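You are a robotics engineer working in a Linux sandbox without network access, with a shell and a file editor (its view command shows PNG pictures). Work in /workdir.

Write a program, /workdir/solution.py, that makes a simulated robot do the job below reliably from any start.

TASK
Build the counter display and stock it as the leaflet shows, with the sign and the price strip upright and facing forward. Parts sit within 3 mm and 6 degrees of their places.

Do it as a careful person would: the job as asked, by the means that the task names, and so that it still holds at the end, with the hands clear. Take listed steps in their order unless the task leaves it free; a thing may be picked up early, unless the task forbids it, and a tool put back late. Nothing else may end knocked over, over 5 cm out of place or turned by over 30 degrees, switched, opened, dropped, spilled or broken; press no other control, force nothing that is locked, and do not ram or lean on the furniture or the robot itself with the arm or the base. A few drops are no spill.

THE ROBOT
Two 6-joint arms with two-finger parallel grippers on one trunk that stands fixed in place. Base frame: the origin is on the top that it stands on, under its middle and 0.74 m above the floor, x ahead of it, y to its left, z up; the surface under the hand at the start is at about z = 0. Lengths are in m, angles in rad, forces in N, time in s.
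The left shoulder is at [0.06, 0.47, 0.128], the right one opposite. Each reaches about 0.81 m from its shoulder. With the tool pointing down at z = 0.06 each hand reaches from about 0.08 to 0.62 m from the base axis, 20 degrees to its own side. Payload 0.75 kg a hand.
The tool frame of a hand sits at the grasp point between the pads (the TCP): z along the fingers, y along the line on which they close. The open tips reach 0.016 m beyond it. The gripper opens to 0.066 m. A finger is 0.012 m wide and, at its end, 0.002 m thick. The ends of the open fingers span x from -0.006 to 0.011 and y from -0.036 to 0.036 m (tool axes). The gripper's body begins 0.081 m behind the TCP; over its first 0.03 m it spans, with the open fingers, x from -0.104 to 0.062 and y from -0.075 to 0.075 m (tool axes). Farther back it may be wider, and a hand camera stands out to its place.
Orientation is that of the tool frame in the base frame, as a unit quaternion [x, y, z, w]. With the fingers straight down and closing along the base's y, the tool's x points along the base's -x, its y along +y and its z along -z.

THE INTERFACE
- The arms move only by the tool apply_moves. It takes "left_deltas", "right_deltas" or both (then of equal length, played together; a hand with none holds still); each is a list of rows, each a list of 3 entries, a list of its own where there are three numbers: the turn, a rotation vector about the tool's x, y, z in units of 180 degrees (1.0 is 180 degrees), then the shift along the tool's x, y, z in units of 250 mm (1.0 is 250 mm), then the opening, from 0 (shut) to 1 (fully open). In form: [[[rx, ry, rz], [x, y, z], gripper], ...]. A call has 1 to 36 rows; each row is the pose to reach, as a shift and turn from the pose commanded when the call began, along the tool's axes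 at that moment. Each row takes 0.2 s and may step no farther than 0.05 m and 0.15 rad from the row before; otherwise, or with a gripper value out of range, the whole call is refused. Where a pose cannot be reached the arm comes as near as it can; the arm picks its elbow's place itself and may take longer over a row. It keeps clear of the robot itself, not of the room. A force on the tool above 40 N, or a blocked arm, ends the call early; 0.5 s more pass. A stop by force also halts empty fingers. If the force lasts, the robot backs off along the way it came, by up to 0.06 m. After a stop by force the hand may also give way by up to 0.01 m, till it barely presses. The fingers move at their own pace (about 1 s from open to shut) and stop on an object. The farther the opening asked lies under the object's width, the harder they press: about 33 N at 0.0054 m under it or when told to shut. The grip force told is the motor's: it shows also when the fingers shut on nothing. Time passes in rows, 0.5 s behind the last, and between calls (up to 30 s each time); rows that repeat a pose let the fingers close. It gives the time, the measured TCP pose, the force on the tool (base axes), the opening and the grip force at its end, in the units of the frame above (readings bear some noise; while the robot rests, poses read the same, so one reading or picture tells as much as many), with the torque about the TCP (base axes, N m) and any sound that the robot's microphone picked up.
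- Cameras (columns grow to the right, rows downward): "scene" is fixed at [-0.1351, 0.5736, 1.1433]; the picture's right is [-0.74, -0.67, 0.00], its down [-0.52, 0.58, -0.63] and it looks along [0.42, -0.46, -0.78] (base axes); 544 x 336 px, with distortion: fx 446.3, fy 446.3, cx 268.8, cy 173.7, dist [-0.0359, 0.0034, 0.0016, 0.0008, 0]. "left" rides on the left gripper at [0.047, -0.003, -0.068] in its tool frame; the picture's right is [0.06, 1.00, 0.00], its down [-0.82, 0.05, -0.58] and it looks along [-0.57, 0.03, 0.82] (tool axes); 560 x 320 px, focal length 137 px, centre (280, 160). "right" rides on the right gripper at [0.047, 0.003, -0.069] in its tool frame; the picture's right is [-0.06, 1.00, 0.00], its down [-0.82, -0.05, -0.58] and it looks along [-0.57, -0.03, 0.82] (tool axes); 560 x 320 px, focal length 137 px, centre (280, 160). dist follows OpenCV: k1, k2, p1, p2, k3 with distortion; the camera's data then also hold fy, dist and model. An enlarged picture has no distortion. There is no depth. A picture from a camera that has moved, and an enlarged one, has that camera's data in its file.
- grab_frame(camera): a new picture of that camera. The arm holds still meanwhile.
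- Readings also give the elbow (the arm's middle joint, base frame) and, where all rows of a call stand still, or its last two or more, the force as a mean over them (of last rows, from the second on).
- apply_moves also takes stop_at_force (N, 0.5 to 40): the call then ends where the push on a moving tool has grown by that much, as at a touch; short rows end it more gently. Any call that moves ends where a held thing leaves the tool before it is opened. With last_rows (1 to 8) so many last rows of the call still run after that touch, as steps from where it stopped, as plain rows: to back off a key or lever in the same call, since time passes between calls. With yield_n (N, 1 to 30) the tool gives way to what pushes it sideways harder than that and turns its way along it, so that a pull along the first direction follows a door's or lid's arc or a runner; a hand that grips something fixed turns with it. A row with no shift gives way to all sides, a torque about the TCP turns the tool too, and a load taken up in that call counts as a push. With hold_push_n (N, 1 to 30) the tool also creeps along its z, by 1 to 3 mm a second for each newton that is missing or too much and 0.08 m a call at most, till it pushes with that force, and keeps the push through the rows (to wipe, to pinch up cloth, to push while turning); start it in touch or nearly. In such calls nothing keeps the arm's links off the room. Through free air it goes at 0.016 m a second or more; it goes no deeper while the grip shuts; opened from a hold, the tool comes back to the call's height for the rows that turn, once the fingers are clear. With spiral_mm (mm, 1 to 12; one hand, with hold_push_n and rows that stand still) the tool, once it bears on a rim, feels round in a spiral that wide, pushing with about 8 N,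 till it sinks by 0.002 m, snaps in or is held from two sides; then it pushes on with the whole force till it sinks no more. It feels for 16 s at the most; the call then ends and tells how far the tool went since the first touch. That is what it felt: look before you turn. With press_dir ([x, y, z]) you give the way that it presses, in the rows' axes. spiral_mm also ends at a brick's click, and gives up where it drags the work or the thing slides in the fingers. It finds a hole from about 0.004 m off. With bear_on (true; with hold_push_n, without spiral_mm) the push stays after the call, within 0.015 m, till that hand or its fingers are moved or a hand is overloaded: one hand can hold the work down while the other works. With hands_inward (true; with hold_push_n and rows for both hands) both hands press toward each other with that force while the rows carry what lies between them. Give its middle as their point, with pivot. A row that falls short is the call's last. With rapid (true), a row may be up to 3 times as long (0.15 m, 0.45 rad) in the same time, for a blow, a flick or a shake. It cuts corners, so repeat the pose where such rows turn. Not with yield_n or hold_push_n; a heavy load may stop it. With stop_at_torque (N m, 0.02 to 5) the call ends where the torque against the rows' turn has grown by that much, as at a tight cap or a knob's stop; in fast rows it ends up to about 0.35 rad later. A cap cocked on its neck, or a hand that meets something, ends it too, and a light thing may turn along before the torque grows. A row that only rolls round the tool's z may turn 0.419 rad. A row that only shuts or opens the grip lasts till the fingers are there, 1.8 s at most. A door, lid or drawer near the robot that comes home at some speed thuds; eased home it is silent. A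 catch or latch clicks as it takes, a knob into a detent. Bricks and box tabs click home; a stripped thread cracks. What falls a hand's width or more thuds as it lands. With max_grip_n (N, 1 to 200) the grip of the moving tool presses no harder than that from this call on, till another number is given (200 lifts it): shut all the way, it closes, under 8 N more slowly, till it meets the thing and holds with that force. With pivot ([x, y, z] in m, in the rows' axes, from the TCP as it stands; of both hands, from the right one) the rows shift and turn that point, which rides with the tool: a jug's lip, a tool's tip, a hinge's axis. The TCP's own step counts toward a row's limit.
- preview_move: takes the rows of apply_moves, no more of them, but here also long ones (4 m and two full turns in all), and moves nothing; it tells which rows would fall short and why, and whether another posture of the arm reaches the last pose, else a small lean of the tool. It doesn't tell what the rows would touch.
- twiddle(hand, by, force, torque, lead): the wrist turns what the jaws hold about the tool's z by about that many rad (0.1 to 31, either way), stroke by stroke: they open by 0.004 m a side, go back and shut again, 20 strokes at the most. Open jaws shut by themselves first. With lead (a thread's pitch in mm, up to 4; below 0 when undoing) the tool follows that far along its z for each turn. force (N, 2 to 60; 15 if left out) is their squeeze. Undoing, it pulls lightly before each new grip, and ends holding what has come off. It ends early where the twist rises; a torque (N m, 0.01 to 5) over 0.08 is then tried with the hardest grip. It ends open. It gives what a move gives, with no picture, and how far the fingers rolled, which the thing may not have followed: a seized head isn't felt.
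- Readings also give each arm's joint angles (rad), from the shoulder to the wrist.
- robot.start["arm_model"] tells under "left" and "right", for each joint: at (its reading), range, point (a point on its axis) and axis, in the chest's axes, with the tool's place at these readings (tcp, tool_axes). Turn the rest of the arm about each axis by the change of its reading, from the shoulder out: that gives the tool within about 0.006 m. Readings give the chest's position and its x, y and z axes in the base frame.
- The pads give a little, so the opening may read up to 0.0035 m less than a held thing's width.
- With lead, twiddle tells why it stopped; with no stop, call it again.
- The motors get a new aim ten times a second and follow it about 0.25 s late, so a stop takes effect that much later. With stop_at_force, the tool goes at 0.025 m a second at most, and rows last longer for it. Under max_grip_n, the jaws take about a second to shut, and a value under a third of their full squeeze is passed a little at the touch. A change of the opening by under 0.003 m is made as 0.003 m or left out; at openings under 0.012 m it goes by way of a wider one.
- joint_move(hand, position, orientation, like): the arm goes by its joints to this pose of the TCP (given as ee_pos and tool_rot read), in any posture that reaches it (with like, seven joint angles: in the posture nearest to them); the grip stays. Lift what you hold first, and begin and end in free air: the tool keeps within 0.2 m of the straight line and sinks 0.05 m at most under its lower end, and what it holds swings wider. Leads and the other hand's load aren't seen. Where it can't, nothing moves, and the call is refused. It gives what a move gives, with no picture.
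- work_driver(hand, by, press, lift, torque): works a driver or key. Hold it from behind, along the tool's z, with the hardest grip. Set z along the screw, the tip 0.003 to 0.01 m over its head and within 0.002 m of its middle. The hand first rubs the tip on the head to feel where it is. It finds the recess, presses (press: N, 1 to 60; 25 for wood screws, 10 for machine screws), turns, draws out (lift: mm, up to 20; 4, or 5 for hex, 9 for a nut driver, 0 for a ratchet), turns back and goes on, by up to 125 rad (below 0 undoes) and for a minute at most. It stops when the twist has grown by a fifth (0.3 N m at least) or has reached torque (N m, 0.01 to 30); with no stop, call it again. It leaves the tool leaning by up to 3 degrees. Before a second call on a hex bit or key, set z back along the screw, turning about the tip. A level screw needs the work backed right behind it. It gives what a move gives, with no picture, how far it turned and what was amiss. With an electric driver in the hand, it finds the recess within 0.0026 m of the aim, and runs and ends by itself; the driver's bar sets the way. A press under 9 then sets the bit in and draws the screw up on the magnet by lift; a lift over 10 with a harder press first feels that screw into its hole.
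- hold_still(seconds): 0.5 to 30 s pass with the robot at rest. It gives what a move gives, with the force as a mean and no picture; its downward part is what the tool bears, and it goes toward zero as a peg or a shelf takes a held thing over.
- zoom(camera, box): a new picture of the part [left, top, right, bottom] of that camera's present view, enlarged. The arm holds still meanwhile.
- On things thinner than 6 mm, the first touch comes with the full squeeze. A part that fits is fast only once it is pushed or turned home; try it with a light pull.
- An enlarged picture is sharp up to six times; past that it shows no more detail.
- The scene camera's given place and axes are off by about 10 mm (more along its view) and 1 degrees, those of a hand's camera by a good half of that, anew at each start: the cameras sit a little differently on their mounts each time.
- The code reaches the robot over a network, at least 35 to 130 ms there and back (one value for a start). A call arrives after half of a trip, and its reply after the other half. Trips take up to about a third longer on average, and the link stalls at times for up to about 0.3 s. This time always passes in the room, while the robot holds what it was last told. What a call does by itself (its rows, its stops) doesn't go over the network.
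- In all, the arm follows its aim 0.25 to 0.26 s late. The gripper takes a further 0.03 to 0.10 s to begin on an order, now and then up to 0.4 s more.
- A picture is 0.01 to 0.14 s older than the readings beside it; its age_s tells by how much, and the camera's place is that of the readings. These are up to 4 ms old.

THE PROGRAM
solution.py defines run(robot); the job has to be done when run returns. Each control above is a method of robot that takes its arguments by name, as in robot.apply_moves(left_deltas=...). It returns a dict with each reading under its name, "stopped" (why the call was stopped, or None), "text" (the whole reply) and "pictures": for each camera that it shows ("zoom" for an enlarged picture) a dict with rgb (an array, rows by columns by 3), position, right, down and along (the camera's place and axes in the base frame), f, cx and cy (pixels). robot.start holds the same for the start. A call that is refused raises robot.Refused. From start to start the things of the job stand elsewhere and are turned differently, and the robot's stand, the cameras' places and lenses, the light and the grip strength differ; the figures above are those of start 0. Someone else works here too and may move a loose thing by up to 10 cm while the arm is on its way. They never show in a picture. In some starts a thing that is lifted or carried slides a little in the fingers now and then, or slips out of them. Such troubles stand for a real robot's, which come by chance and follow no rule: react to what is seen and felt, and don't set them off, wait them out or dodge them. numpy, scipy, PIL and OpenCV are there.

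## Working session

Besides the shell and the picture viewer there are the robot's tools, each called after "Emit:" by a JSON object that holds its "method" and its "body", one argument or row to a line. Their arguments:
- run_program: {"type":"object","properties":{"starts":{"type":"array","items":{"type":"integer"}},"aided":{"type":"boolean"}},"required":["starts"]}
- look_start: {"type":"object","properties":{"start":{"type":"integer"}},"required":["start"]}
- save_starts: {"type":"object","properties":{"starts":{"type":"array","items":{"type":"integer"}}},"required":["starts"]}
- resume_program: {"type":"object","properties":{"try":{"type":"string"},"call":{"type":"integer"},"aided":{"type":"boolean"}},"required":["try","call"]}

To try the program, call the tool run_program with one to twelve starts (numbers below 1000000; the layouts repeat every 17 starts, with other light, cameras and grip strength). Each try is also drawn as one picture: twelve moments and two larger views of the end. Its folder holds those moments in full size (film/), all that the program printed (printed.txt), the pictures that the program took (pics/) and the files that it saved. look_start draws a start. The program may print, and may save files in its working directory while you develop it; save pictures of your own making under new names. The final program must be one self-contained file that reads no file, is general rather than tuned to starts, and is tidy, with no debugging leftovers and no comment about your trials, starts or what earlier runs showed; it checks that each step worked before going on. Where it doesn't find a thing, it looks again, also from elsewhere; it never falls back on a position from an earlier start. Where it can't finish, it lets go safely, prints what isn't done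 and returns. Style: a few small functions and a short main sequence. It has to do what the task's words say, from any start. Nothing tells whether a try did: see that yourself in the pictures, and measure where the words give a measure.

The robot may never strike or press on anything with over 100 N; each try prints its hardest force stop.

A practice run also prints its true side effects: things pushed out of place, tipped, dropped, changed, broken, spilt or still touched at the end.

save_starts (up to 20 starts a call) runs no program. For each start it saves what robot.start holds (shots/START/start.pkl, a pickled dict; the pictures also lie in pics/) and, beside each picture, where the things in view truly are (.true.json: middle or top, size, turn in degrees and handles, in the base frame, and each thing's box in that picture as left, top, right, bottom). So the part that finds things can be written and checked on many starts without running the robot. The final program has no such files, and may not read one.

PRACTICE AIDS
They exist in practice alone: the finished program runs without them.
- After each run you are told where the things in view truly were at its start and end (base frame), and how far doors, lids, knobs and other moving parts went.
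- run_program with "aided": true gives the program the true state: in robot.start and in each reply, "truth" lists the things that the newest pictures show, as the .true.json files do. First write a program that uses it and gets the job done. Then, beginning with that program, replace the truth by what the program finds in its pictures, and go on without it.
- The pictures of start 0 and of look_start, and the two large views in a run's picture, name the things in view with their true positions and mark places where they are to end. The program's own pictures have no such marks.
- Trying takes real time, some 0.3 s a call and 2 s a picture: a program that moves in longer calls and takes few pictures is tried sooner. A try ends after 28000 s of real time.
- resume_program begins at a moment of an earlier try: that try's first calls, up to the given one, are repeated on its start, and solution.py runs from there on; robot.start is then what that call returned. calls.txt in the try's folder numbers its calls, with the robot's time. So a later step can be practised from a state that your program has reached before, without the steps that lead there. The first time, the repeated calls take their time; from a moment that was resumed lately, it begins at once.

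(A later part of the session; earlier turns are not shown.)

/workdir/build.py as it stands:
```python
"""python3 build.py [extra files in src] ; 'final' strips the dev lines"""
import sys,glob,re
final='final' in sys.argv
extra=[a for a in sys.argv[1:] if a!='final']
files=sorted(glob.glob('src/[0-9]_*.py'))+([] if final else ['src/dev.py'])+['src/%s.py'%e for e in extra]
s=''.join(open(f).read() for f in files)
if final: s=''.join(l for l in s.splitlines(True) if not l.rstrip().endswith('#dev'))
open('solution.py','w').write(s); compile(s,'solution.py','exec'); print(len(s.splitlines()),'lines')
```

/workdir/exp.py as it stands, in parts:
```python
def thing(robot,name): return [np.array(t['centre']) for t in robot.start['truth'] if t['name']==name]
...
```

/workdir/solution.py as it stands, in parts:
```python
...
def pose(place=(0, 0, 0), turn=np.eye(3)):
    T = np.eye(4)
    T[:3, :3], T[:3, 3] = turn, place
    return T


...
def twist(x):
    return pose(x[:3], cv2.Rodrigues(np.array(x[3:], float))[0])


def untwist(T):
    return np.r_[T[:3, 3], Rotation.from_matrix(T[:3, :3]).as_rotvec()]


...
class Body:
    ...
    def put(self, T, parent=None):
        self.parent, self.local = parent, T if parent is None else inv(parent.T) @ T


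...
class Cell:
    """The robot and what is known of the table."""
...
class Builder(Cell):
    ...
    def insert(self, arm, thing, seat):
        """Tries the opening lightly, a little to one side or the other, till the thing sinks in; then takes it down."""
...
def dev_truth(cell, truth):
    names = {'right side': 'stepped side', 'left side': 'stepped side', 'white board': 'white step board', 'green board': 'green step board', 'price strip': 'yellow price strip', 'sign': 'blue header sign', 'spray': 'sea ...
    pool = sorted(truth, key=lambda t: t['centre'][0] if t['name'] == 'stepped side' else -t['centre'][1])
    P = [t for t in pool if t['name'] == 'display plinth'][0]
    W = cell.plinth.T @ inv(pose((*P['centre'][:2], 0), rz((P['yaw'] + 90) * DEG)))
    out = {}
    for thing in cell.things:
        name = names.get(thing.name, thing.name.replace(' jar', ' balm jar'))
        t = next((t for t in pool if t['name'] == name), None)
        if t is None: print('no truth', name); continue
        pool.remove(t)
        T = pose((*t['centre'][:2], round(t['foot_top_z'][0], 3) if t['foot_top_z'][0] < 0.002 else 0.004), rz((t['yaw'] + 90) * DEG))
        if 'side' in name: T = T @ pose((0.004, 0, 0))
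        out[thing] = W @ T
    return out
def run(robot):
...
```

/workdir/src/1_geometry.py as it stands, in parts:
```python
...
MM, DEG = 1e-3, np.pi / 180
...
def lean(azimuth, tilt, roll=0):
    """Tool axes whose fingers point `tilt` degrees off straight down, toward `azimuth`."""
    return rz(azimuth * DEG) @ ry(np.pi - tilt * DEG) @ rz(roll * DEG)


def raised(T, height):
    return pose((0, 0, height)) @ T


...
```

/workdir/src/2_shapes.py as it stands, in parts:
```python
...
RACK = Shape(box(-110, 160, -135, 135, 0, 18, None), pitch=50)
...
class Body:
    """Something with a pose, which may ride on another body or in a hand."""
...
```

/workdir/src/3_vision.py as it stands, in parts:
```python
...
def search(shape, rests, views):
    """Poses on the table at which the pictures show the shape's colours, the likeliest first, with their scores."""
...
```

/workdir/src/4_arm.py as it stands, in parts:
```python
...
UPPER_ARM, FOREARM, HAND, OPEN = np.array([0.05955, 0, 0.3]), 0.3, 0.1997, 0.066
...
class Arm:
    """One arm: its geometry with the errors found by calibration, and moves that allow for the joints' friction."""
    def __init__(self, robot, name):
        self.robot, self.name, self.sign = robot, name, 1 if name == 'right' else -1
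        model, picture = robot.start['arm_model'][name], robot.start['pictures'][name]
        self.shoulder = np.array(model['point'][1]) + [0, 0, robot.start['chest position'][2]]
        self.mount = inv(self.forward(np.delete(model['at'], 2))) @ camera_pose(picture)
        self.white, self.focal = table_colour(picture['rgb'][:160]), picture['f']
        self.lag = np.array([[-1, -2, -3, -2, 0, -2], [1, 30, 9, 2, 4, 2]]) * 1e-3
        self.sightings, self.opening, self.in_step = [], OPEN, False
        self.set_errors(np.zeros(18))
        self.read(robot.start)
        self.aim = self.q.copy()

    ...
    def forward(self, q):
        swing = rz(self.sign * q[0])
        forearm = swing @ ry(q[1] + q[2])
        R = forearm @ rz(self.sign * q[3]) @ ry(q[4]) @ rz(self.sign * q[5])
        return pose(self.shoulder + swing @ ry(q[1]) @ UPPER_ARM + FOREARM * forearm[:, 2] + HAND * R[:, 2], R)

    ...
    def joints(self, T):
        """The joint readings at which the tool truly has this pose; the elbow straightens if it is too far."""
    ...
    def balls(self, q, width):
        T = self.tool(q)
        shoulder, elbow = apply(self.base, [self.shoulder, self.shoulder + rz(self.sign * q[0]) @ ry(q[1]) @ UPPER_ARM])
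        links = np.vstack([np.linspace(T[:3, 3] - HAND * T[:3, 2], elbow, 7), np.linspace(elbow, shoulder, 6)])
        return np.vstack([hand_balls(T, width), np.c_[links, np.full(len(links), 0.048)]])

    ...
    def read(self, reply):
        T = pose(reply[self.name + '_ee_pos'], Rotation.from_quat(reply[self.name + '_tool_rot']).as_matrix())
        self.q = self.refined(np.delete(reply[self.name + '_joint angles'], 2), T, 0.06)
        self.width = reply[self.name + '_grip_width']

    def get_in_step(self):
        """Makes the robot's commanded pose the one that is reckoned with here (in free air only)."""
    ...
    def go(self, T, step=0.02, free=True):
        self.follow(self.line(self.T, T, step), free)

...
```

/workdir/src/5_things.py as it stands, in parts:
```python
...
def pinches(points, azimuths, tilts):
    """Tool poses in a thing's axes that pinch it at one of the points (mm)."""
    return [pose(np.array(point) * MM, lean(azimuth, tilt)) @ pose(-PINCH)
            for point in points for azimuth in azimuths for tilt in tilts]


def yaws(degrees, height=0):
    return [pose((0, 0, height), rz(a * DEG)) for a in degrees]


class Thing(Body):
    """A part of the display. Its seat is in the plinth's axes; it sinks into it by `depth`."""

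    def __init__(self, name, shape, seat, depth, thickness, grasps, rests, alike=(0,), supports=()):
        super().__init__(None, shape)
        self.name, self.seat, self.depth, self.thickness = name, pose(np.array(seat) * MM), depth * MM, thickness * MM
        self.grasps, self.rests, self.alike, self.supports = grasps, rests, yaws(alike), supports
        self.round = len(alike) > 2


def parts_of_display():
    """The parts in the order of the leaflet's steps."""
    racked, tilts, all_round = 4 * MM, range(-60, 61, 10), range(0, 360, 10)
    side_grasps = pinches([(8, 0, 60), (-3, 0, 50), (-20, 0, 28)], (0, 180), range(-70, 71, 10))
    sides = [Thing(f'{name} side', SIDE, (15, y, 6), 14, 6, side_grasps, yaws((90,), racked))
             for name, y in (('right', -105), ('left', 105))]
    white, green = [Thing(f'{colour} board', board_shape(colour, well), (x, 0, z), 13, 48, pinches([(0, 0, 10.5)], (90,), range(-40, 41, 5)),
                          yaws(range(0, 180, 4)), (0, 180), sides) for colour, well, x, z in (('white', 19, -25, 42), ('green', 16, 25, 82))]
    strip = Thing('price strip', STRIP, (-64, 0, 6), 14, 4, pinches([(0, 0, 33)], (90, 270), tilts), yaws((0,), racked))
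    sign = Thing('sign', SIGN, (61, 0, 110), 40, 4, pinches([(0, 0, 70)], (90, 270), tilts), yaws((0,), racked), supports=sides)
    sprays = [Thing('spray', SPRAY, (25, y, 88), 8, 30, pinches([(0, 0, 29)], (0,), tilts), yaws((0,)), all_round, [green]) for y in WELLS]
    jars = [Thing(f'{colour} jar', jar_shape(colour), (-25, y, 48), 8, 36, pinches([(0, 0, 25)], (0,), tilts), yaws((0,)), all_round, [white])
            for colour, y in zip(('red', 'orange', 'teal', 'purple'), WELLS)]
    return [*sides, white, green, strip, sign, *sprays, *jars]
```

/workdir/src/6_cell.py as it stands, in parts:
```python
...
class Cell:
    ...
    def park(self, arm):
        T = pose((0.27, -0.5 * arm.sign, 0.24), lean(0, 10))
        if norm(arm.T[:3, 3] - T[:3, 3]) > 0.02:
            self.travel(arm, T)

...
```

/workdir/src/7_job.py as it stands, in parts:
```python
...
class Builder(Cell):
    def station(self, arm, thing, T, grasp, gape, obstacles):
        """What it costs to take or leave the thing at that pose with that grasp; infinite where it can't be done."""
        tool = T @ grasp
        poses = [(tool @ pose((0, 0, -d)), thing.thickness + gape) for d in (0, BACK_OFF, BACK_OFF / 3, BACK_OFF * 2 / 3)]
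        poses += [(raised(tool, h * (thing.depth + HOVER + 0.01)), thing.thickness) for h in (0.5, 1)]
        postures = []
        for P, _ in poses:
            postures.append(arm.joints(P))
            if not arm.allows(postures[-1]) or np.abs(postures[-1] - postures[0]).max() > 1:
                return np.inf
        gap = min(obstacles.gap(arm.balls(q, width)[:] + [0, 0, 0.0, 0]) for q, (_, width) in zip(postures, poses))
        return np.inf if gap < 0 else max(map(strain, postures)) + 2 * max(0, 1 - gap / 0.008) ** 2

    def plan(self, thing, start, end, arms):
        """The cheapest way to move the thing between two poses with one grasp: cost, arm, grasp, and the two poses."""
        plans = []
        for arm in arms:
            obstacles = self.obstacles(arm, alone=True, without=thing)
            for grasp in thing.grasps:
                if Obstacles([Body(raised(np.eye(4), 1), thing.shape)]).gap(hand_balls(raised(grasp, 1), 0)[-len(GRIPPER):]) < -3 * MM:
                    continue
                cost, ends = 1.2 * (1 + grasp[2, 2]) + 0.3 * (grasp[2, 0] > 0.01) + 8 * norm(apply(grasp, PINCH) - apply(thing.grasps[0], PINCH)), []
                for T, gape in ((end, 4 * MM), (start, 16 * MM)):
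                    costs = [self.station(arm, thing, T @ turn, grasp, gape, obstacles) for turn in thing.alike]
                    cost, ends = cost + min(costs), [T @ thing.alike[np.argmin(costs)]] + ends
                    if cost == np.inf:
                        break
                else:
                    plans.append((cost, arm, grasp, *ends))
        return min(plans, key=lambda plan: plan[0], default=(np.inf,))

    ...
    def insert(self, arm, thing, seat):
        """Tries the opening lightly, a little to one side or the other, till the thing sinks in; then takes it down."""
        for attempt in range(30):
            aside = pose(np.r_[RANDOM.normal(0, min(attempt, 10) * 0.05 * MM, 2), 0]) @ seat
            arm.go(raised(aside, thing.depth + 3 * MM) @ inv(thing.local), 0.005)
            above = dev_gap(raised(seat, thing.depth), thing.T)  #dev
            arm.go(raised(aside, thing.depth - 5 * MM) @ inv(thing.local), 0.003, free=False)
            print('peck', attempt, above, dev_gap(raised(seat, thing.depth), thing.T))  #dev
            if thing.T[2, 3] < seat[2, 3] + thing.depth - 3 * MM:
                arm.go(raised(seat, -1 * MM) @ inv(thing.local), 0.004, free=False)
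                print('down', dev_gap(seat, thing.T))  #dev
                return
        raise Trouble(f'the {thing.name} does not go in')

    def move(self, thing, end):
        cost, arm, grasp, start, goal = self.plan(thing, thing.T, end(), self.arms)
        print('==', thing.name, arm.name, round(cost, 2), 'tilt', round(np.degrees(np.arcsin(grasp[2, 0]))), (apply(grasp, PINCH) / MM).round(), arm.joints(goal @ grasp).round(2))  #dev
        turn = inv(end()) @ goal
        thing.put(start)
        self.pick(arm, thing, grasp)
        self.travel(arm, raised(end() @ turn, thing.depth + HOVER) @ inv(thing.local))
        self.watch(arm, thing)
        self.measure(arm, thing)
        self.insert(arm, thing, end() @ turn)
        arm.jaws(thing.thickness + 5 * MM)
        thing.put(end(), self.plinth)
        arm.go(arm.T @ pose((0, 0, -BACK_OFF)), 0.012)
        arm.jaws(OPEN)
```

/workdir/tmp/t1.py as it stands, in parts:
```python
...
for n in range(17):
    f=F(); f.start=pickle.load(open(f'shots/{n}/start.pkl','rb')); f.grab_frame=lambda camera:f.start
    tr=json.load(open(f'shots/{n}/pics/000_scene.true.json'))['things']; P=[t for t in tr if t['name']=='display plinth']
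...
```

Emit:
{"method": "run_program", "body": {
  "starts": [13],
  "aided": true
}}

```text
start 13: the program crashed; ended at 1 s after 3 calls; force stops 0; side effects: none; picture: runs/010_start13/film.png
truly, at the start (base frame, m): stepped side middle [0.301, 0.261, 0.076], turned 0.0 degrees; stepped side middle [0.371, 0.261, 0.076], turned 0.0 degrees; blue header sign middle [0.441, 0.265, 0.047], turned -90.0 degrees; yellow price strip middle [0.241, 0.265, 0.022], turned -90.0 degrees; white step board middle [0.224, -0.284, 0.007], turned -93.0 degrees; green step board middle [0.307, -0.345, 0.007], turned -91.0 degrees; red balm jar middle [0.08, -0.274, 0.017], turned -157.0 degrees; sealed spray middle [0.574, 0.037, 0.039], turned 55.0 degrees; orange balm jar middle [0.448, 0.027, 0.017], turned 4.0 degrees; sealed spray middle [0.443, -0.234, 0.039], turned -64.0 degrees; teal balm jar middle [0.435, -0.488, 0.017], turned 34.0 degrees; sealed spray middle [0.462, 0.099, 0.039], turned -90.0 degrees; purple balm jar middle [0.456, -0.173, 0.017], turned -83.0 degrees; sealed spray middle [0.4, -0.414, 0.039], turned -135.0 degrees; display plinth middle [0.316, -0.02, 0.01], turned -90.0 degrees; display leaflet middle [0.594, -0.339, 0.133], turned -89.0 degrees
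truly, at the end (base frame, m): stepped side middle [0.301, 0.261, 0.076], turned 0.0 degrees; stepped side middle [0.371, 0.261, 0.076], turned 0.0 degrees; blue header sign middle [0.441, 0.265, 0.047], turned -90.0 degrees; yellow price strip middle [0.241, 0.265, 0.022], turned -90.0 degrees; white step board middle [0.224, -0.284, 0.007], turned -93.0 degrees; green step board middle [0.307, -0.345, 0.007], turned -91.0 degrees; red balm jar middle [0.08, -0.274, 0.017], turned -157.0 degrees; sealed spray middle [0.574, 0.037, 0.039], turned 55.0 degrees; orange balm jar middle [0.448, 0.027, 0.017], turned 4.0 degrees; sealed spray middle [0.443, -0.234, 0.039], turned -64.0 degrees; teal balm jar middle [0.435, -0.488, 0.017], turned 34.0 degrees; sealed spray middle [0.462, 0.099, 0.039], turned -90.0 degrees; purple balm jar middle [0.456, -0.173, 0.017], turned -83.0 degrees; sealed spray middle [0.4, -0.414, 0.039], turned -135.0 degrees; display plinth middle [0.316, -0.02, 0.01], turned -90.0 degrees; display leaflet middle [0.594, -0.339, 0.133], turned -89.0 degrees
search 0.45 cal left 0.94 [2.3 -9.5 7.4 | -0.7 0.1 -1.2]
search 0.49 cal right 0.96 [8.0 2.6 -10.3 | -1.8 0.6 -0.4]
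plinth [ 0.32 -0.02  0.    0.    0.    0.05]
Traceback (most recent call last):
  File "solution.py", line 887, in run
    for arm in job.arms: job.calibrate(arm)
                         ~~~~~~~~~~~~~^^^^^
  File "solution.py", line 713, in calibrate
    self.park(self.other(arm))
    ~~~~~~~~~^^^^^^^^^^^^^^^^^
  File "solution.py", line 631, in park
    self.travel(arm, T)
    ~~~~~~~~~~~^^^^^^^^
  File "solution.py", line 606, in travel
    route = self.route(arm, start, goal, clear, lambda q: arm.allows(q) and gap(q) > 0.025)
  File "solution.py", line 626, in route
    raise Trouble(f'no clear way for the {arm.name} arm')
<run_path>.Trouble: no clear way for the right arm
```

```bash
cd /workdir && sed -i 's/np.linspace(elbow, shoulder, 6)\]/np.linspace(elbow, shoulder, 6)[1:4]]/' src/4_arm.py && cat > fake.py <<'E'
"""offline kinematic dry run: python3 fake.py start..."""
import sys,json,time,pickle
exec(open('solution.py').read())
class Fake:
    class Refused(Exception): pass
    def __init__(s,n):
        s.start=pickle.load(open(f'shots/{n}/start.pkl','rb')); s.calls=0; s.rows=0
        tr={}
        for c in ('scene','left','right'):
            for t in json.load(open(f'shots/{n}/pics/000_{c}.true.json'))['things']: tr[t['name'],tuple(t['centre'])]=t
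        s.start['truth']=list(tr.values()); s.A={h:Arm(s,h) for h in ('left','right')}; s.w={h:0.066 for h in s.A}; s.cmd={h:a.q.copy() for h,a in s.A.items()}
    def reply(s):
        r=dict(s.start); r['text']=''
        for h,a in s.A.items():
            q=s.cmd[h]; T=a.forward(q); r[h+'_ee_pos']=T[:3,3]; r[h+'_tool_rot']=Rotation.from_matrix(T[:3,:3]).as_quat(); r[h+'_joint angles']=np.insert(q,2,0); r[h+'_grip_width']=s.w[h]
        return r
    def apply_moves(s,**k):
        s.calls+=1
        for h,a in s.A.items():
            if h+'_deltas' in k:
                T=a.forward(s.cmd[h]); last=np.eye(4); s.rows+=len(k[h+'_deltas'])
                for r,x,g in k[h+'_deltas']:
                    D=twist(np.r_[np.array(x)*.25,np.array(r)*np.pi]); d=untwist(inv(last)@D); last=D
                    assert norm(d[:3])<0.05 and norm(d[3:])<0.15,d
                s.cmd[h]=a.joints(T@D); s.w[h]=g*0.066 if g>0 else s.held
        return s.reply()
    def joint_move(s,hand,like,**k): s.cmd[hand]=np.delete(like,2); return s.reply()
    def grab_frame(s,camera):
        a=s.A[camera]; T=a.forward(s.cmd[camera])@a.mount
        return {'pictures':{camera:dict(s.start['pictures'][camera],position=T[:3,3],right=T[:3,0],down=T[:3,1],along=T[:3,2])}}
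    def zoom(s,camera,box): return {'pictures':{'zoom':s.grab_frame(camera)['pictures'][camera]}}
def fit(views,free,sought,bodies,reaches=()): return {b:1.0 for b in sought},np.eye(6*len(free))*1e-8
def dev_show(*a,**k): pass
def sight(self,arm):
    P=[t for t in self.robot.start['truth'] if t['name']=='display plinth'][0]; self.plinth.put(pose((*P['centre'][:2],0))); arm.lag*=0; arm.sightings.append((arm.q,0,0))
Cell.sight_plinth=sight
_pick=Builder.pick
def pick(self,arm,thing,*a): self.robot.held=thing.thickness-0.0012; return _pick(self,arm,thing,*a)
Builder.pick=pick
_print=print
def print(*a,**k):
    if str(a[0]).startswith(('==','visit','no truth','Not','!')): _print(*a,**k)
for n in sys.argv[1:]:
    f=Fake(int(n)); t=time.time(); _print('START',n)
    try: run(f)
    except Trouble as e: _print('TROUBLE',e)
    _print('calls',f.calls,'rows',f.rows,'cpu %.0f'%(time.time()-t))
E
python3 build.py exp1 && python3 fake.py 13
```

```text
895 lines
START 13
== right side left 0.07 tilt -20 [ 8.  0. 60.] [ 1.07  0.37  1.62 -0.36  1.01  1.24]
== right side right 0.89 tilt -40 [ 8.  0. 60.] [ 1.17  0.25  1.95 -0.9   0.86  1.75]
== left side left 0.0 tilt 0 [ 8.  0. 60.] [ 0.94  0.48  1.4  -0.    1.26  0.94]
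== white board right 0.32 tilt 0 [ 0.  0. 10.] [ 1.1   0.6   1.24  0.    1.3  -0.47]
== green board right 0.41 tilt -5 [ 0.  0. 10.] [ 1.    0.61  1.09  0.05  1.37 -0.58]Traceback (most recent call last):
  File "/workdir/fake.py", line 45, in <module>
    try: run(f)
         ~~~^^^
  File "<string>", line 894, in run
  File "<string>", line 834, in move
ValueError: not enough values to unpack (expected 5, got 1)
```

```bash
cd /workdir && python3 - <<'E'
s=open('src/5_things.py').read()
s=s.replace('alike=(0,), supports=()):','alike=(0,), supports=(), drop=0):')
s=s.replace("self.round = len(alike) > 2","self.round, self.drop = len(alike) > 2, drop * MM")
s=s.replace('it sinks into it by `depth`."""','it sinks into it by `depth`, the last `drop` by itself."""')
s=s.replace("pinches([(0, 0, 33)], (90, 270), tilts), yaws((0,), racked))","pinches([(0, 0, 34), (0, 30, 34)], (90, 270), tilts), yaws((0,), racked), drop=7)")
open('src/5_things.py','w').write(s)
s=open('src/7_job.py').read()
s=s.replace("for T, gape in ((end, 4 * MM), (start, 16 * MM)):","for T, height, gape in ((end, thing.drop, 4 * MM), (start, 0, 16 * MM)):")
s=s.replace("self.station(arm, thing, T @ turn, grasp","self.station(arm, thing, raised(T @ turn, height), grasp")
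s=s.replace("arm.balls(q, width)[:] + [0, 0, 0.0, 0]","arm.balls(q, width)")
s=s.replace("np.arcsin(grasp[2, 0])","np.arcsin(-grasp[2, 0])")
s=s.replace("arm.go(raised(seat, -1 * MM) @ inv(thing.local)","arm.go(raised(seat, thing.drop - 1 * MM) @ inv(thing.local)")
open('src/7_job.py','w').write(s)
E
python3 build.py exp1 && python3 fake.py 13 0 3 9 7 2>&1 | tail -50
```

```text
895 lines
START 13
== right side left 0.07 tilt 20 [ 8.  0. 60.] [ 1.07  0.37  1.62 -0.36  1.01  1.24]
== right side right 0.89 tilt 40 [ 8.  0. 60.] [ 1.17  0.25  1.95 -0.9   0.86  1.75]
== left side left 0.0 tilt 0 [ 8.  0. 60.] [ 0.94  0.48  1.4  -0.    1.26  0.94]
== white board right 0.32 tilt 0 [ 0.  0. 10.] [ 1.1   0.6   1.24  0.    1.3  -0.47]
== green board right 0.41 tilt 5 [ 0.  0. 10.] [ 1.    0.61  1.09  0.05  1.37 -0.58]
== price strip left 1.51 tilt 0 [ 0.  0. 34.] [ 1.2   0.69  1.12  0.    1.33 -0.37]
== sign left 0.28 tilt 40 [ 0.  0. 70.] [ 0.85  0.43  1.25  0.54  0.97 -0.92]
calls 137 rows 1535 cpu 14
START 0
no truth red balm jar
== right side left 0.07 tilt 20 [ 8.  0. 60.] [ 1.03  0.59  1.24 -0.33  1.14  1.15]
== right side right 0.26 tilt 30 [ 8.  0. 60.] [ 0.92  0.2   1.93 -0.61  0.77  1.31]
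== left side left 0.02 tilt 10 [ 8.  0. 60.] [ 0.97  0.66  1.1  -0.15  1.29  1.01]
== white board right 0.32 tilt 0 [ 0.  0. 10.] [ 0.96  0.54  1.34  0.    1.26 -0.61]
== green board right 0.35 tilt 0 [ 0.  0. 10.] [ 0.88  0.6   1.09 -0.    1.44  2.45]
== price strip left 1.63 tilt 20 [ 0.  0. 34.] [ 1.1   0.71  1.13  0.19  1.   -0.55]
Traceback (most recent call last):
  File "/workdir/fake.py", line 45, in <module>
    try: run(f)
         ~~~^^^
  File "<string>", line 894, in run
  File "<string>", line 834, in move
ValueError: not enough values to unpack (expected 5, got 1)
```

```bash
cd /workdir && python3 - <<'E'
s=open('src/5_things.py').read()
s=s.replace("pinches([(0, 0, 70)], (90, 270), tilts)","pinches([(0, y, 76) for y in (0, 25, 50, 75)], (90, 270), tilts)")
open('src/5_things.py','w').write(s)
E
python3 build.py exp1 && python3 fake.py 0 3 9 7 2 8 2>&1 | tail -60
```

```text
895 lines
START 0
no truth red balm jar
== right side left 0.07 tilt 20 [ 8.  0. 60.] [ 1.03  0.59  1.24 -0.33  1.14  1.15]
== right side right 0.26 tilt 30 [ 8.  0. 60.] [ 0.92  0.2   1.93 -0.61  0.77  1.31]
== left side left 0.02 tilt 10 [ 8.  0. 60.] [ 0.97  0.66  1.1  -0.15  1.29  1.01]
== white board right 0.32 tilt 0 [ 0.  0. 10.] [ 0.96  0.54  1.34  0.    1.26 -0.61]
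== green board right 0.35 tilt 0 [ 0.  0. 10.] [ 0.88  0.6   1.09 -0.    1.44  2.45]
== price strip left 1.63 tilt 20 [ 0.  0. 34.] [ 1.1   0.71  1.13  0.19  1.   -0.55]
== sign left 0.83 tilt 50 [ 0. 50. 76.] [ 0.73  0.5   1.2   0.78  0.94 -1.15]
calls 136 rows 1501 cpu 10
START 3
== right side left 0.07 tilt 20 [ 8.  0. 60.] [ 1.06  0.05  2.09 -0.4   0.87  1.3 ]
== right side left 0.04 tilt 10 [ 8.  0. 60.] [ 1.2   0.69  1.05 -0.17  1.34  1.23]
== left side left 0.0 tilt 0 [ 8.  0. 60.] [ 0.89  0.14  1.91 -0.    1.08  0.89]
== white board right 0.54 tilt 10 [ 0.  0. 11.] [ 1.23  0.76  0.96  0.06  1.26 -0.35]
== green board right 1.1 tilt 15 [ 0.  0. 10.] [ 1.14  0.76  0.84  0.11  1.3  -0.45]
== price strip left 1.51 tilt 0 [ 0.  0. 34.] [ 1.22  0.33  1.74  0.    1.07 -0.35]
== sign left 0.02 tilt 10 [ 0.  0. 76.] [ 0.93  0.3   1.29  0.11  1.42 -0.65]
calls 131 rows 1435 cpu 11
START 9
== right side left 0.07 tilt 20 [ 8.  0. 60.] [ 0.98  0.45  1.49 -0.34  1.03  1.13]
== right side right 1.18 tilt 50 [ 8.  0. 60.] [ 1.11  0.33  1.93 -1.18  0.84  1.94]
== left side left 0.0 tilt 0 [ 8.  0. 60.] [ 0.86  0.59  1.21 -0.    1.34  0.86]
== white board right 0.33 tilt 0 [ 0.  0. 10.] [ 1.01  0.68  1.1  -0.    1.36  2.58]
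== green board right 0.56 tilt 10 [ 0.  0. 11.] [ 0.9   0.67  0.99  0.11  1.35 -0.69]
== price strip left 1.57 tilt 10 [ 0.  0. 34.] [ 1.08  0.65  1.21  0.09  1.13 -0.52]
== sign left 0.52 tilt 40 [ 0. 25. 76.] [ 0.74  0.5   1.12  0.57  1.08 -0.99]
calls 137 rows 1574 cpu 9
START 7
== right side left 0.07 tilt 20 [ 8.  0. 60.] [ 0.91  0.33  1.69 -0.34  0.94  1.09]
== right side left 0.65 tilt 50 [ 8.  0. 60.] [ 1.27  0.93  0.83 -0.89  1.22  1.52]
== left side left 0.0 tilt 0 [ 8.  0. 60.] [ 0.79  0.46  1.43 -0.    1.25  0.79]
== white board right 0.52 tilt 10 [ 0.  0. 11.] [ 1.03  0.75  0.98  0.09  1.26 -0.56]
== green board right 1.57 tilt 15 [ 0.  0. 10.] [ 0.93  0.8   0.76  0.16  1.37 -0.65]
== price strip left 1.51 tilt 0 [ 0.  0. 34.] [ 1.07  0.6   1.28  0.    1.26 -0.5 ]
== sign left 0.28 tilt 40 [ 0.  0. 76.] [ 0.7   0.43  1.23  0.6   1.07 -1.06]
calls 138 rows 1539 cpu 9
START 2
== right side left 0.07 tilt 20 [ 8.  0. 60.] [ 1.01  0.24  1.81 -0.37  0.93  1.21]
== right side left 0.74 tilt 30 [-20.   0.  28.] [ 1.3   0.89  0.87 -0.53  1.28  1.43]
== left side left 0.0 tilt 0 [ 8.  0. 60.] [ 0.87  0.35  1.6  -0.    1.18  0.87]
== white board right 0.42 tilt 5 [ 0.  0. 10.] [ 1.13  0.71  1.04  0.04  1.31 -0.45]
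== green board right 0.76 tilt 10 [ 0.  0. 11.] [ 1.03  0.73  0.88  0.09  1.38 -0.55]
== price strip left 1.51 tilt 0 [ 0.  0. 34.] [ 1.16  0.53  1.41  0.    1.2  -0.41]
== sign left 0.16 tilt 30 [ 0.  0. 76.] [ 0.82  0.37  1.26  0.39  1.14 -0.85]
calls 136 rows 1591 cpu 10
START 8
== right side left 0.07 tilt 20 [ 8.  0. 60.] [ 0.94  0.13  1.99 -0.37  0.85  1.16]
== right side left 0.08 tilt 20 [ 8.  0. 60.] [ 1.17  0.72  1.03 -0.34  1.27  1.25]
== left side left 0.0 tilt 0 [ 8.  0. 60.] [ 0.79  0.24  1.77 -0.    1.13  0.79]
== white board right 0.65 tilt 15 [ 0.  0. 10.] [ 1.14  0.78  0.94  0.12  1.18 -0.47]
== green board right 1.98 tilt 30 [ 0.  0. 10.] [ 1.01  0.67  1.07  0.33  0.97 -0.69]
== price strip left 1.51 tilt 0 [ 0.  0. 34.] [ 1.12  0.39  1.64  0.    1.11 -0.45]
== sign left 0.07 tilt 20 [ 0.  0. 76.] [ 0.79  0.32  1.28  0.25  1.29 -0.82]
calls 135 rows 1545 cpu 10
```

Emit:
{"method": "run_program", "body": {
  "starts": [13],
  "aided": true
}}

```text
start 13: the program crashed; ended at 155 s after 65 calls; force stops 0; side effects: none; picture: runs/011_start13/film.png
truly, at the start (base frame, m): stepped side middle [0.301, 0.261, 0.076], turned 0.0 degrees; stepped side middle [0.371, 0.261, 0.076], turned 0.0 degrees; blue header sign middle [0.441, 0.265, 0.047], turned -90.0 degrees; yellow price strip middle [0.241, 0.265, 0.022], turned -90.0 degrees; white step board middle [0.224, -0.284, 0.007], turned -93.0 degrees; green step board middle [0.307, -0.345, 0.007], turned -91.0 degrees; red balm jar middle [0.08, -0.274, 0.017], turned -157.0 degrees; sealed spray middle [0.574, 0.037, 0.039], turned 55.0 degrees; orange balm jar middle [0.448, 0.027, 0.017], turned 4.0 degrees; sealed spray middle [0.443, -0.234, 0.039],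 turned -64.0 degrees; teal balm jar middle [0.435, -0.488, 0.017], turned 34.0 degrees; sealed spray middle [0.462, 0.099, 0.039], turned -90.0 degrees; purple balm jar middle [0.456, -0.173, 0.017], turned -83.0 degrees; sealed spray middle [0.4, -0.414, 0.039], turned -135.0 degrees; display plinth middle [0.316, -0.02, 0.01], turned -90.0 degrees; display leaflet middle [0.594, -0.339, 0.133], turned -89.0 degrees
truly, at the end (base frame, m): stepped side middle [0.327, 0.085, 0.078], turned -90.0 degrees; stepped side middle [0.371, 0.261, 0.076], turned 0.0 degrees; blue header sign middle [0.441, 0.265, 0.047], turned -90.0 degrees; yellow price strip middle [0.241, 0.265, 0.022], turned -90.0 degrees; white step board middle [0.224, -0.284, 0.007], turned -93.0 degrees; green step board middle [0.307, -0.345, 0.007], turned -91.0 degrees; red balm jar middle [0.08, -0.274, 0.017], turned -157.0 degrees; sealed spray middle [0.574, 0.037, 0.039], turned 55.0 degrees; orange balm jar middle [0.448, 0.027, 0.017], turned 4.0 degrees; sealed spray middle [0.443, -0.234, 0.039], turned -64.0 degrees; teal balm jar middle [0.435, -0.488, 0.017], turned 34.0 degrees; sealed spray middle [0.462, 0.099, 0.039], turned -90.0 degrees; purple balm jar middle [0.456, -0.173, 0.017], turned -83.0 degrees; sealed spray middle [0.4, -0.414, 0.039], turned -135.0 degrees; display plinth middle [0.316, -0.02, 0.01], turned -90.0 degrees; spindle middle [0.436, 0.6, 0.048], turned 90.0 degrees
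eft 0.96 [3.0 1.8 0.1 | 0.3 -0.2 0.1]
cal left 0.98 [1.0 -1.5 -0.6 | -0.3 -0.3 -0.1]
cal left 0.93 [-1.7 7.0 -0.4 | 1.0 0.3 -0.4]
cal left 0.97 [0.7 -1.4 -0.2 | -0.3 0.0 -0.0]
cal left 0.95 [1.5 8.0 -0.2 | 0.9 -0.0 -0.3]
cal left 0.96 [0.8 -1.2 -0.4 | -0.2 -0.0 -0.2]
cal left 0.95 [-0.4 -1.1 0.1 | -0.2 0.2 0.1]
search 0.47 cal right 0.96 [8.2 -7.6 -9.4 | -0.8 0.2 -0.2]
search 0.38 cal right 0.78 [-6.6 0.1 3.8 | 0.8 1.3 1.5]
cal right 0.96 [-1.6 2.9 -0.7 | 0.7 0.2 -0.2]
cal right 0.83 [4.4 2.0 -1.3 | 0.2 -0.7 -0.2]
cal right 0.85 [5.0 0.0 -2.5 | -0.4 -0.9 -0.3]
cal right 0.87 [3.6 1.8 1.7 | 0.5 -0.6 -0.3]
cal right 0.86 [-2.4 0.4 0.4 | 0.0 0.4 0.4]
visit the right arm was stopped: out of reach
cal right 0.96 [0.7 1.0 0.9 | 0.3 -0.0 0.0]
== right side left 0.07 tilt 20 [ 8.  0. 60.] [ 1.06  0.37  1.62 -0.35  1.02  1.27]
pick look 0.88 [-0.4 -1.0 -0.1 | -0.0 -0.0 0.2]
pick look 0.9 [-0.0 -0.1 0.2 | -0.0 0.0 -0.2]
grip 0.0048 [0.3 0.3 1.0 | -0.1 0.1 -0.2]
measure 
   cam 0.00 [0.4 0.6 -0.2 | 0.3 0.3 -0.0] 
   cam 0.00 [0.2 0.8 -0.4 | 0.3 0.1 -0.3] 
   right side 0.83 [-0.4 1.1 0.8 | 0.1 -0.1 0.0] 
   plinth 0.87 [0.4 0.6 -0.0 | -0.0 0.0 0.1]
peck 0 [0.6 0.8 2.9 | 0.3 0.2 0.0] [-0.6 0.3 -5.4 | 0.1 0.2 0.2]
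down [0.3 -0.7 0.4 | 0.0 -0.1 0.2]
== right side right 0.75 tilt 40 [-3.  0. 50.] [ 1.17  0.26  1.98 -0.89  0.86  1.76]
Traceback (most recent call last):
  File "solution.py", line 892, in run
    job.move(right, lambda: job.seat_of(right))
    ~~~~~~~~^^^^^^^^^^^^^^^^^^^^^^^^^^^^^^^^^^^
  File "solution.py", line 838, in move
    self.pick(arm, thing, grasp)
    ~~~~~~~~~^^^^^^^^^^^^^^^^^^^
  File "solution.py", line 771, in pick
    self.travel(arm, thing.T @ grasp @ pose((0, 0, -BACK_OFF)))
    ~~~~~~~~~~~^^^^^^^^^^^^^^^^^^^^^^^^^^^^^^^^^^^^^^^^^^^^^^^^
  File "solution.py", line 607, in travel
    arm.follow([q for a, b in zip(route, route[1:]) for q in arm.swing(a, b)])
    ~~~~~~~~~~^^^^^^^^^^^^^^^^^^^^^^^^^^^^^^^^^^^^^^^^^^^^^^^^^^^^^^^^^^^^^^^^
  File "solution.py", line 473, in follow
    self.send(aims + aims[-1:])
    ~~~~~~~~~^^^^^^^^^^^^^^^^^^
  File "solution.py", line 462, in send
    raise Trouble(f'the {self.name} arm was stopped: {reply["stopped"] or "out of reach"}')
<run_path>.Trouble: the right arm was stopped: out of reach
```

```bash
cd /workdir && ls runs/011_start13 && tail -3 runs/011_start13/calls.txt && cat > src/exp_pole.py <<'E'
import re
def run(robot):
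    job = Builder(robot); out = []
    for arm in job.arms: arm.get_in_step()
    job.fixtures = [Body(pose((2, 0, 0)), RACK)]
    for arm in job.arms: job.park(arm)
    for arm in job.arms:
        sg = -arm.sign
        for z, az, tilt in ((0.06, 0, 0), (0.15, 0, 45), (0.15, 0, 80), (0.2, -90 * sg, 60)):
            res = []
            for y in (-0.04, 0.0, 0.04, 0.08, 0.12, 0.16, 0.2, 0.24):
                R = lean(az, tilt); A = inv(arm.forward(arm.aim))
                xs = np.arange(0.25, -0.1, -0.01)[:35]
                Ts = [pose(np.array([x, y * sg, z + HAND * np.cos(tilt * DEG)]) + HAND * R[:, 2], R) for x in xs]
                rows = [[(x[3:] / np.pi).tolist(), (x[:3] / 0.25).tolist(), 1.0] for x in (untwist(A @ T) for T in Ts)]
                t = robot.preview_move(**{arm.name + '_deltas': rows})['text']
                m = re.search(r'\(row (\d+): ([^;]*)', t)
                res.append('%.2f:%s' % (y, '%.2f%s' % (xs[int(m[1]) - 1], '' if 'body' in m[2] else '(' + m[2][:14] + ')') if m else 'free'))
            print(arm.name, z, az, tilt, *res)
E
python3 build.py exp_pole
```

```text
calls.txt
film
film.png
fit00.jpg
pics
printed.txt
solution.py
63 141.3 s apply_moves
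64 147.3 s apply_moves
65 154.6 s apply_moves
901 lines
```

Emit:
{"method": "run_program", "body": {
  "starts": [13,0],
  "aided": true
}}

```text
start 13: the program ran to its end; ended at 14 s after 68 calls; force stops 0; side effects: none; picture: runs/012_start13/film.png
truly, at the start (base frame, m): stepped side middle [0.301, 0.261, 0.076], turned 0.0 degrees; stepped side middle [0.371, 0.261, 0.076], turned 0.0 degrees; blue header sign middle [0.441, 0.265, 0.047], turned -90.0 degrees; yellow price strip middle [0.241, 0.265, 0.022], turned -90.0 degrees; white step board middle [0.224, -0.284, 0.007], turned -93.0 degrees; green step board middle [0.307, -0.345, 0.007], turned -91.0 degrees; red balm jar middle [0.08, -0.274, 0.017], turned -157.0 degrees; sealed spray middle [0.574, 0.037, 0.039], turned 55.0 degrees; orange balm jar middle [0.448, 0.027, 0.017], turned 4.0 degrees; sealed spray middle [0.443, -0.234, 0.039], turned -64.0 degrees; teal balm jar middle [0.435, -0.488, 0.017], turned 34.0 degrees; sealed spray middle [0.462, 0.099, 0.039], turned -90.0 degrees; purple balm jar middle [0.456, -0.173, 0.017], turned -83.0 degrees; sealed spray middle [0.4, -0.414, 0.039], turned -135.0 degrees; display plinth middle [0.316, -0.02, 0.01], turned -90.0 degrees; display leaflet middle [0.594, -0.339, 0.133], turned -89.0 degrees
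truly, at the end (base frame, m): stepped side middle [0.301, 0.261, 0.076], turned 0.0 degrees; stepped side middle [0.371, 0.261, 0.076], turned 0.0 degrees; blue header sign middle [0.441, 0.265, 0.047], turned -90.0 degrees; yellow price strip middle [0.241, 0.265, 0.022], turned -90.0 degrees; white step board middle [0.224, -0.284, 0.007], turned -93.0 degrees; green step board middle [0.307, -0.345, 0.007], turned -91.0 degrees; red balm jar middle [0.08, -0.274, 0.017], turned -157.0 degrees; sealed spray middle [0.574, 0.037, 0.039], turned 55.0 degrees; orange balm jar middle [0.448, 0.027, 0.017], turned 4.0 degrees; sealed spray middle [0.443, -0.234, 0.039], turned -64.0 degrees; teal balm jar middle [0.435, -0.488, 0.017], turned 34.0 degrees; sealed spray middle [0.462, 0.099, 0.039], turned -90.0 degrees; purple balm jar middle [0.456, -0.173, 0.017], turned -83.0 degrees; sealed spray middle [0.4, -0.414, 0.039], turned -135.0 degrees; spindle middle [0.436, 0.6, 0.048], turned 90.0 degrees; green crossbar middle [0.336, 0.63, 0.008], turned -86.0 degrees
left 0.06 0 0 -0.04:0.17 0.00:0.16 0.04:0.15 0.08:0.14 0.12:0.13 0.16:0.12 0.20:0.12 0.24:0.11
left 0.15 0 45 -0.04:0.17 0.00:0.16 0.04:0.15 0.08:0.14 0.12:0.13 0.16:0.12 0.20:0.12 0.24:0.11
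left 0.15 0 80 -0.04:0.17 0.00:0.16 0.04:0.15 0.08:0.14 0.12:0.13 0.16:0.13 0.20:0.12 0.24:0.11
left 0.2 -90 60 -0.04:0.17 0.00:0.16 0.04:0.15 0.08:0.14 0.12:0.13 0.16:0.13 0.20:0.12 0.24:0.11
right 0.06 0 0 -0.04:0.17 0.00:0.16 0.04:0.15 0.08:0.14 0.12:0.13 0.16:0.12 0.20:0.12 0.24:0.11
right 0.15 0 45 -0.04:0.17 0.00:0.16 0.04:0.15 0.08:0.14 0.12:0.13 0.16:0.12 0.20:0.12 0.24:0.11
right 0.15 0 80 -0.04:0.17 0.00:0.16 0.04:0.15 0.08:0.14 0.12:0.13 0.16:0.12 0.20:0.12 0.24:0.11
right 0.2 90 60 -0.04:0.17 0.00:0.16 0.04:0.15 0.08:0.14 0.12:0.13 0.16:0.12 0.20:0.12 0.24:0.11

start 0: the program ran to its end; ended at 14 s after 68 calls; force stops 0; side effects: none; picture: runs/012_start0/film.png
truly, at the start (base frame, m): stepped side middle [0.351, 0.211, 0.076], turned 0.0 degrees; stepped side middle [0.421, 0.211, 0.076], turned 0.0 degrees; blue header sign middle [0.491, 0.215, 0.047], turned -90.0 degrees; yellow price strip middle [0.291, 0.215, 0.022], turned -90.0 degrees; white step board middle [0.275, -0.361, 0.007], turned -90.0 degrees; green step board middle [0.356, -0.357, 0.007], turned -86.0 degrees; sealed spray middle [0.597, -0.049, 0.039], turned 31.0 degrees; orange balm jar middle [0.089, -0.102, 0.017], turned 78.0 degrees; sealed spray middle [0.508, -0.115, 0.039], turned -76.0 degrees; teal balm jar middle [0.452, -0.467, 0.017], turned -98.0 degrees; sealed spray middle [0.461, -0.55, 0.039], turned -166.0 degrees; purple balm jar middle [0.468, -0.284, 0.017], turned -47.0 degrees; sealed spray middle [0.184, -0.191, 0.039], turned -44.0 degrees; display plinth middle [0.366, -0.07, 0.01], turned -90.0 degrees; display leaflet middle [0.647, -0.365, 0.133], turned -89.0 degrees
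truly, at the end (base frame, m): stepped side middle [0.351, 0.211, 0.076], turned 0.0 degrees; stepped side middle [0.421, 0.211, 0.076], turned 0.0 degrees; blue header sign middle [0.491, 0.215, 0.047], turned -90.0 degrees; yellow price strip middle [0.291, 0.215, 0.022], turned -90.0 degrees; white step board middle [0.275, -0.361, 0.007], turned -90.0 degrees; green step board middle [0.356, -0.357, 0.007], turned -86.0 degrees; red balm jar middle [0.52, -0.027, 0.017], turned -156.0 degrees; sealed spray middle [0.597, -0.049, 0.039], turned 31.0 degrees; orange balm jar middle [0.089, -0.102, 0.017], turned 78.0 degrees; sealed spray middle [0.508, -0.115, 0.039], turned -76.0 degrees; teal balm jar middle [0.452, -0.467, 0.017], turned -98.0 degrees; sealed spray middle [0.461, -0.55, 0.039], turned -166.0 degrees; purple balm jar middle [0.468, -0.284, 0.017], turned -47.0 degrees; sealed spray middle [0.184, -0.191, 0.039], turned -44.0 degrees; green crossbar middle [0.386, 0.58, 0.008], turned -86.0 degrees; spindle middle [0.486, 0.55, 0.048], turned 90.0 degrees
left 0.06 0 0 -0.04:0.17 0.00:0.16 0.04:0.15 0.08:0.14 0.12:0.13 0.16:0.12 0.20:0.12 0.24:0.11
left 0.15 0 45 -0.04:0.17 0.00:0.16 0.04:0.15 0.08:0.14 0.12:0.13 0.16:0.12 0.20:0.12 0.24:0.11
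left 0.15 0 80 -0.04:0.17 0.00:0.16 0.04:0.15 0.08:0.14 0.12:0.13 0.16:0.13 0.20:0.12 0.24:0.11
left 0.2 -90 60 -0.04:0.17 0.00:0.16 0.04:0.15 0.08:0.14 0.12:0.13 0.16:0.13 0.20:0.12 0.24:0.11
right 0.06 0 0 -0.04:0.17 0.00:0.16 0.04:0.15 0.08:0.14 0.12:0.13 0.16:0.12 0.20:0.12 0.24:0.11
right 0.15 0 45 -0.04:0.17 0.00:0.16 0.04:0.15 0.08:0.14 0.12:0.13 0.16:0.12 0.20:0.12 0.24:0.11
right 0.15 0 80 -0.04:0.17 0.00:0.16 0.04:0.15 0.08:0.14 0.12:0.13 0.16:0.13 0.20:0.12 0.24:0.11
right 0.2 90 60 -0.04:0.17 0.00:0.16 0.04:0.15 0.08:0.14 0.12:0.13 0.16:0.13 0.20:0.12 0.24:0.11
```

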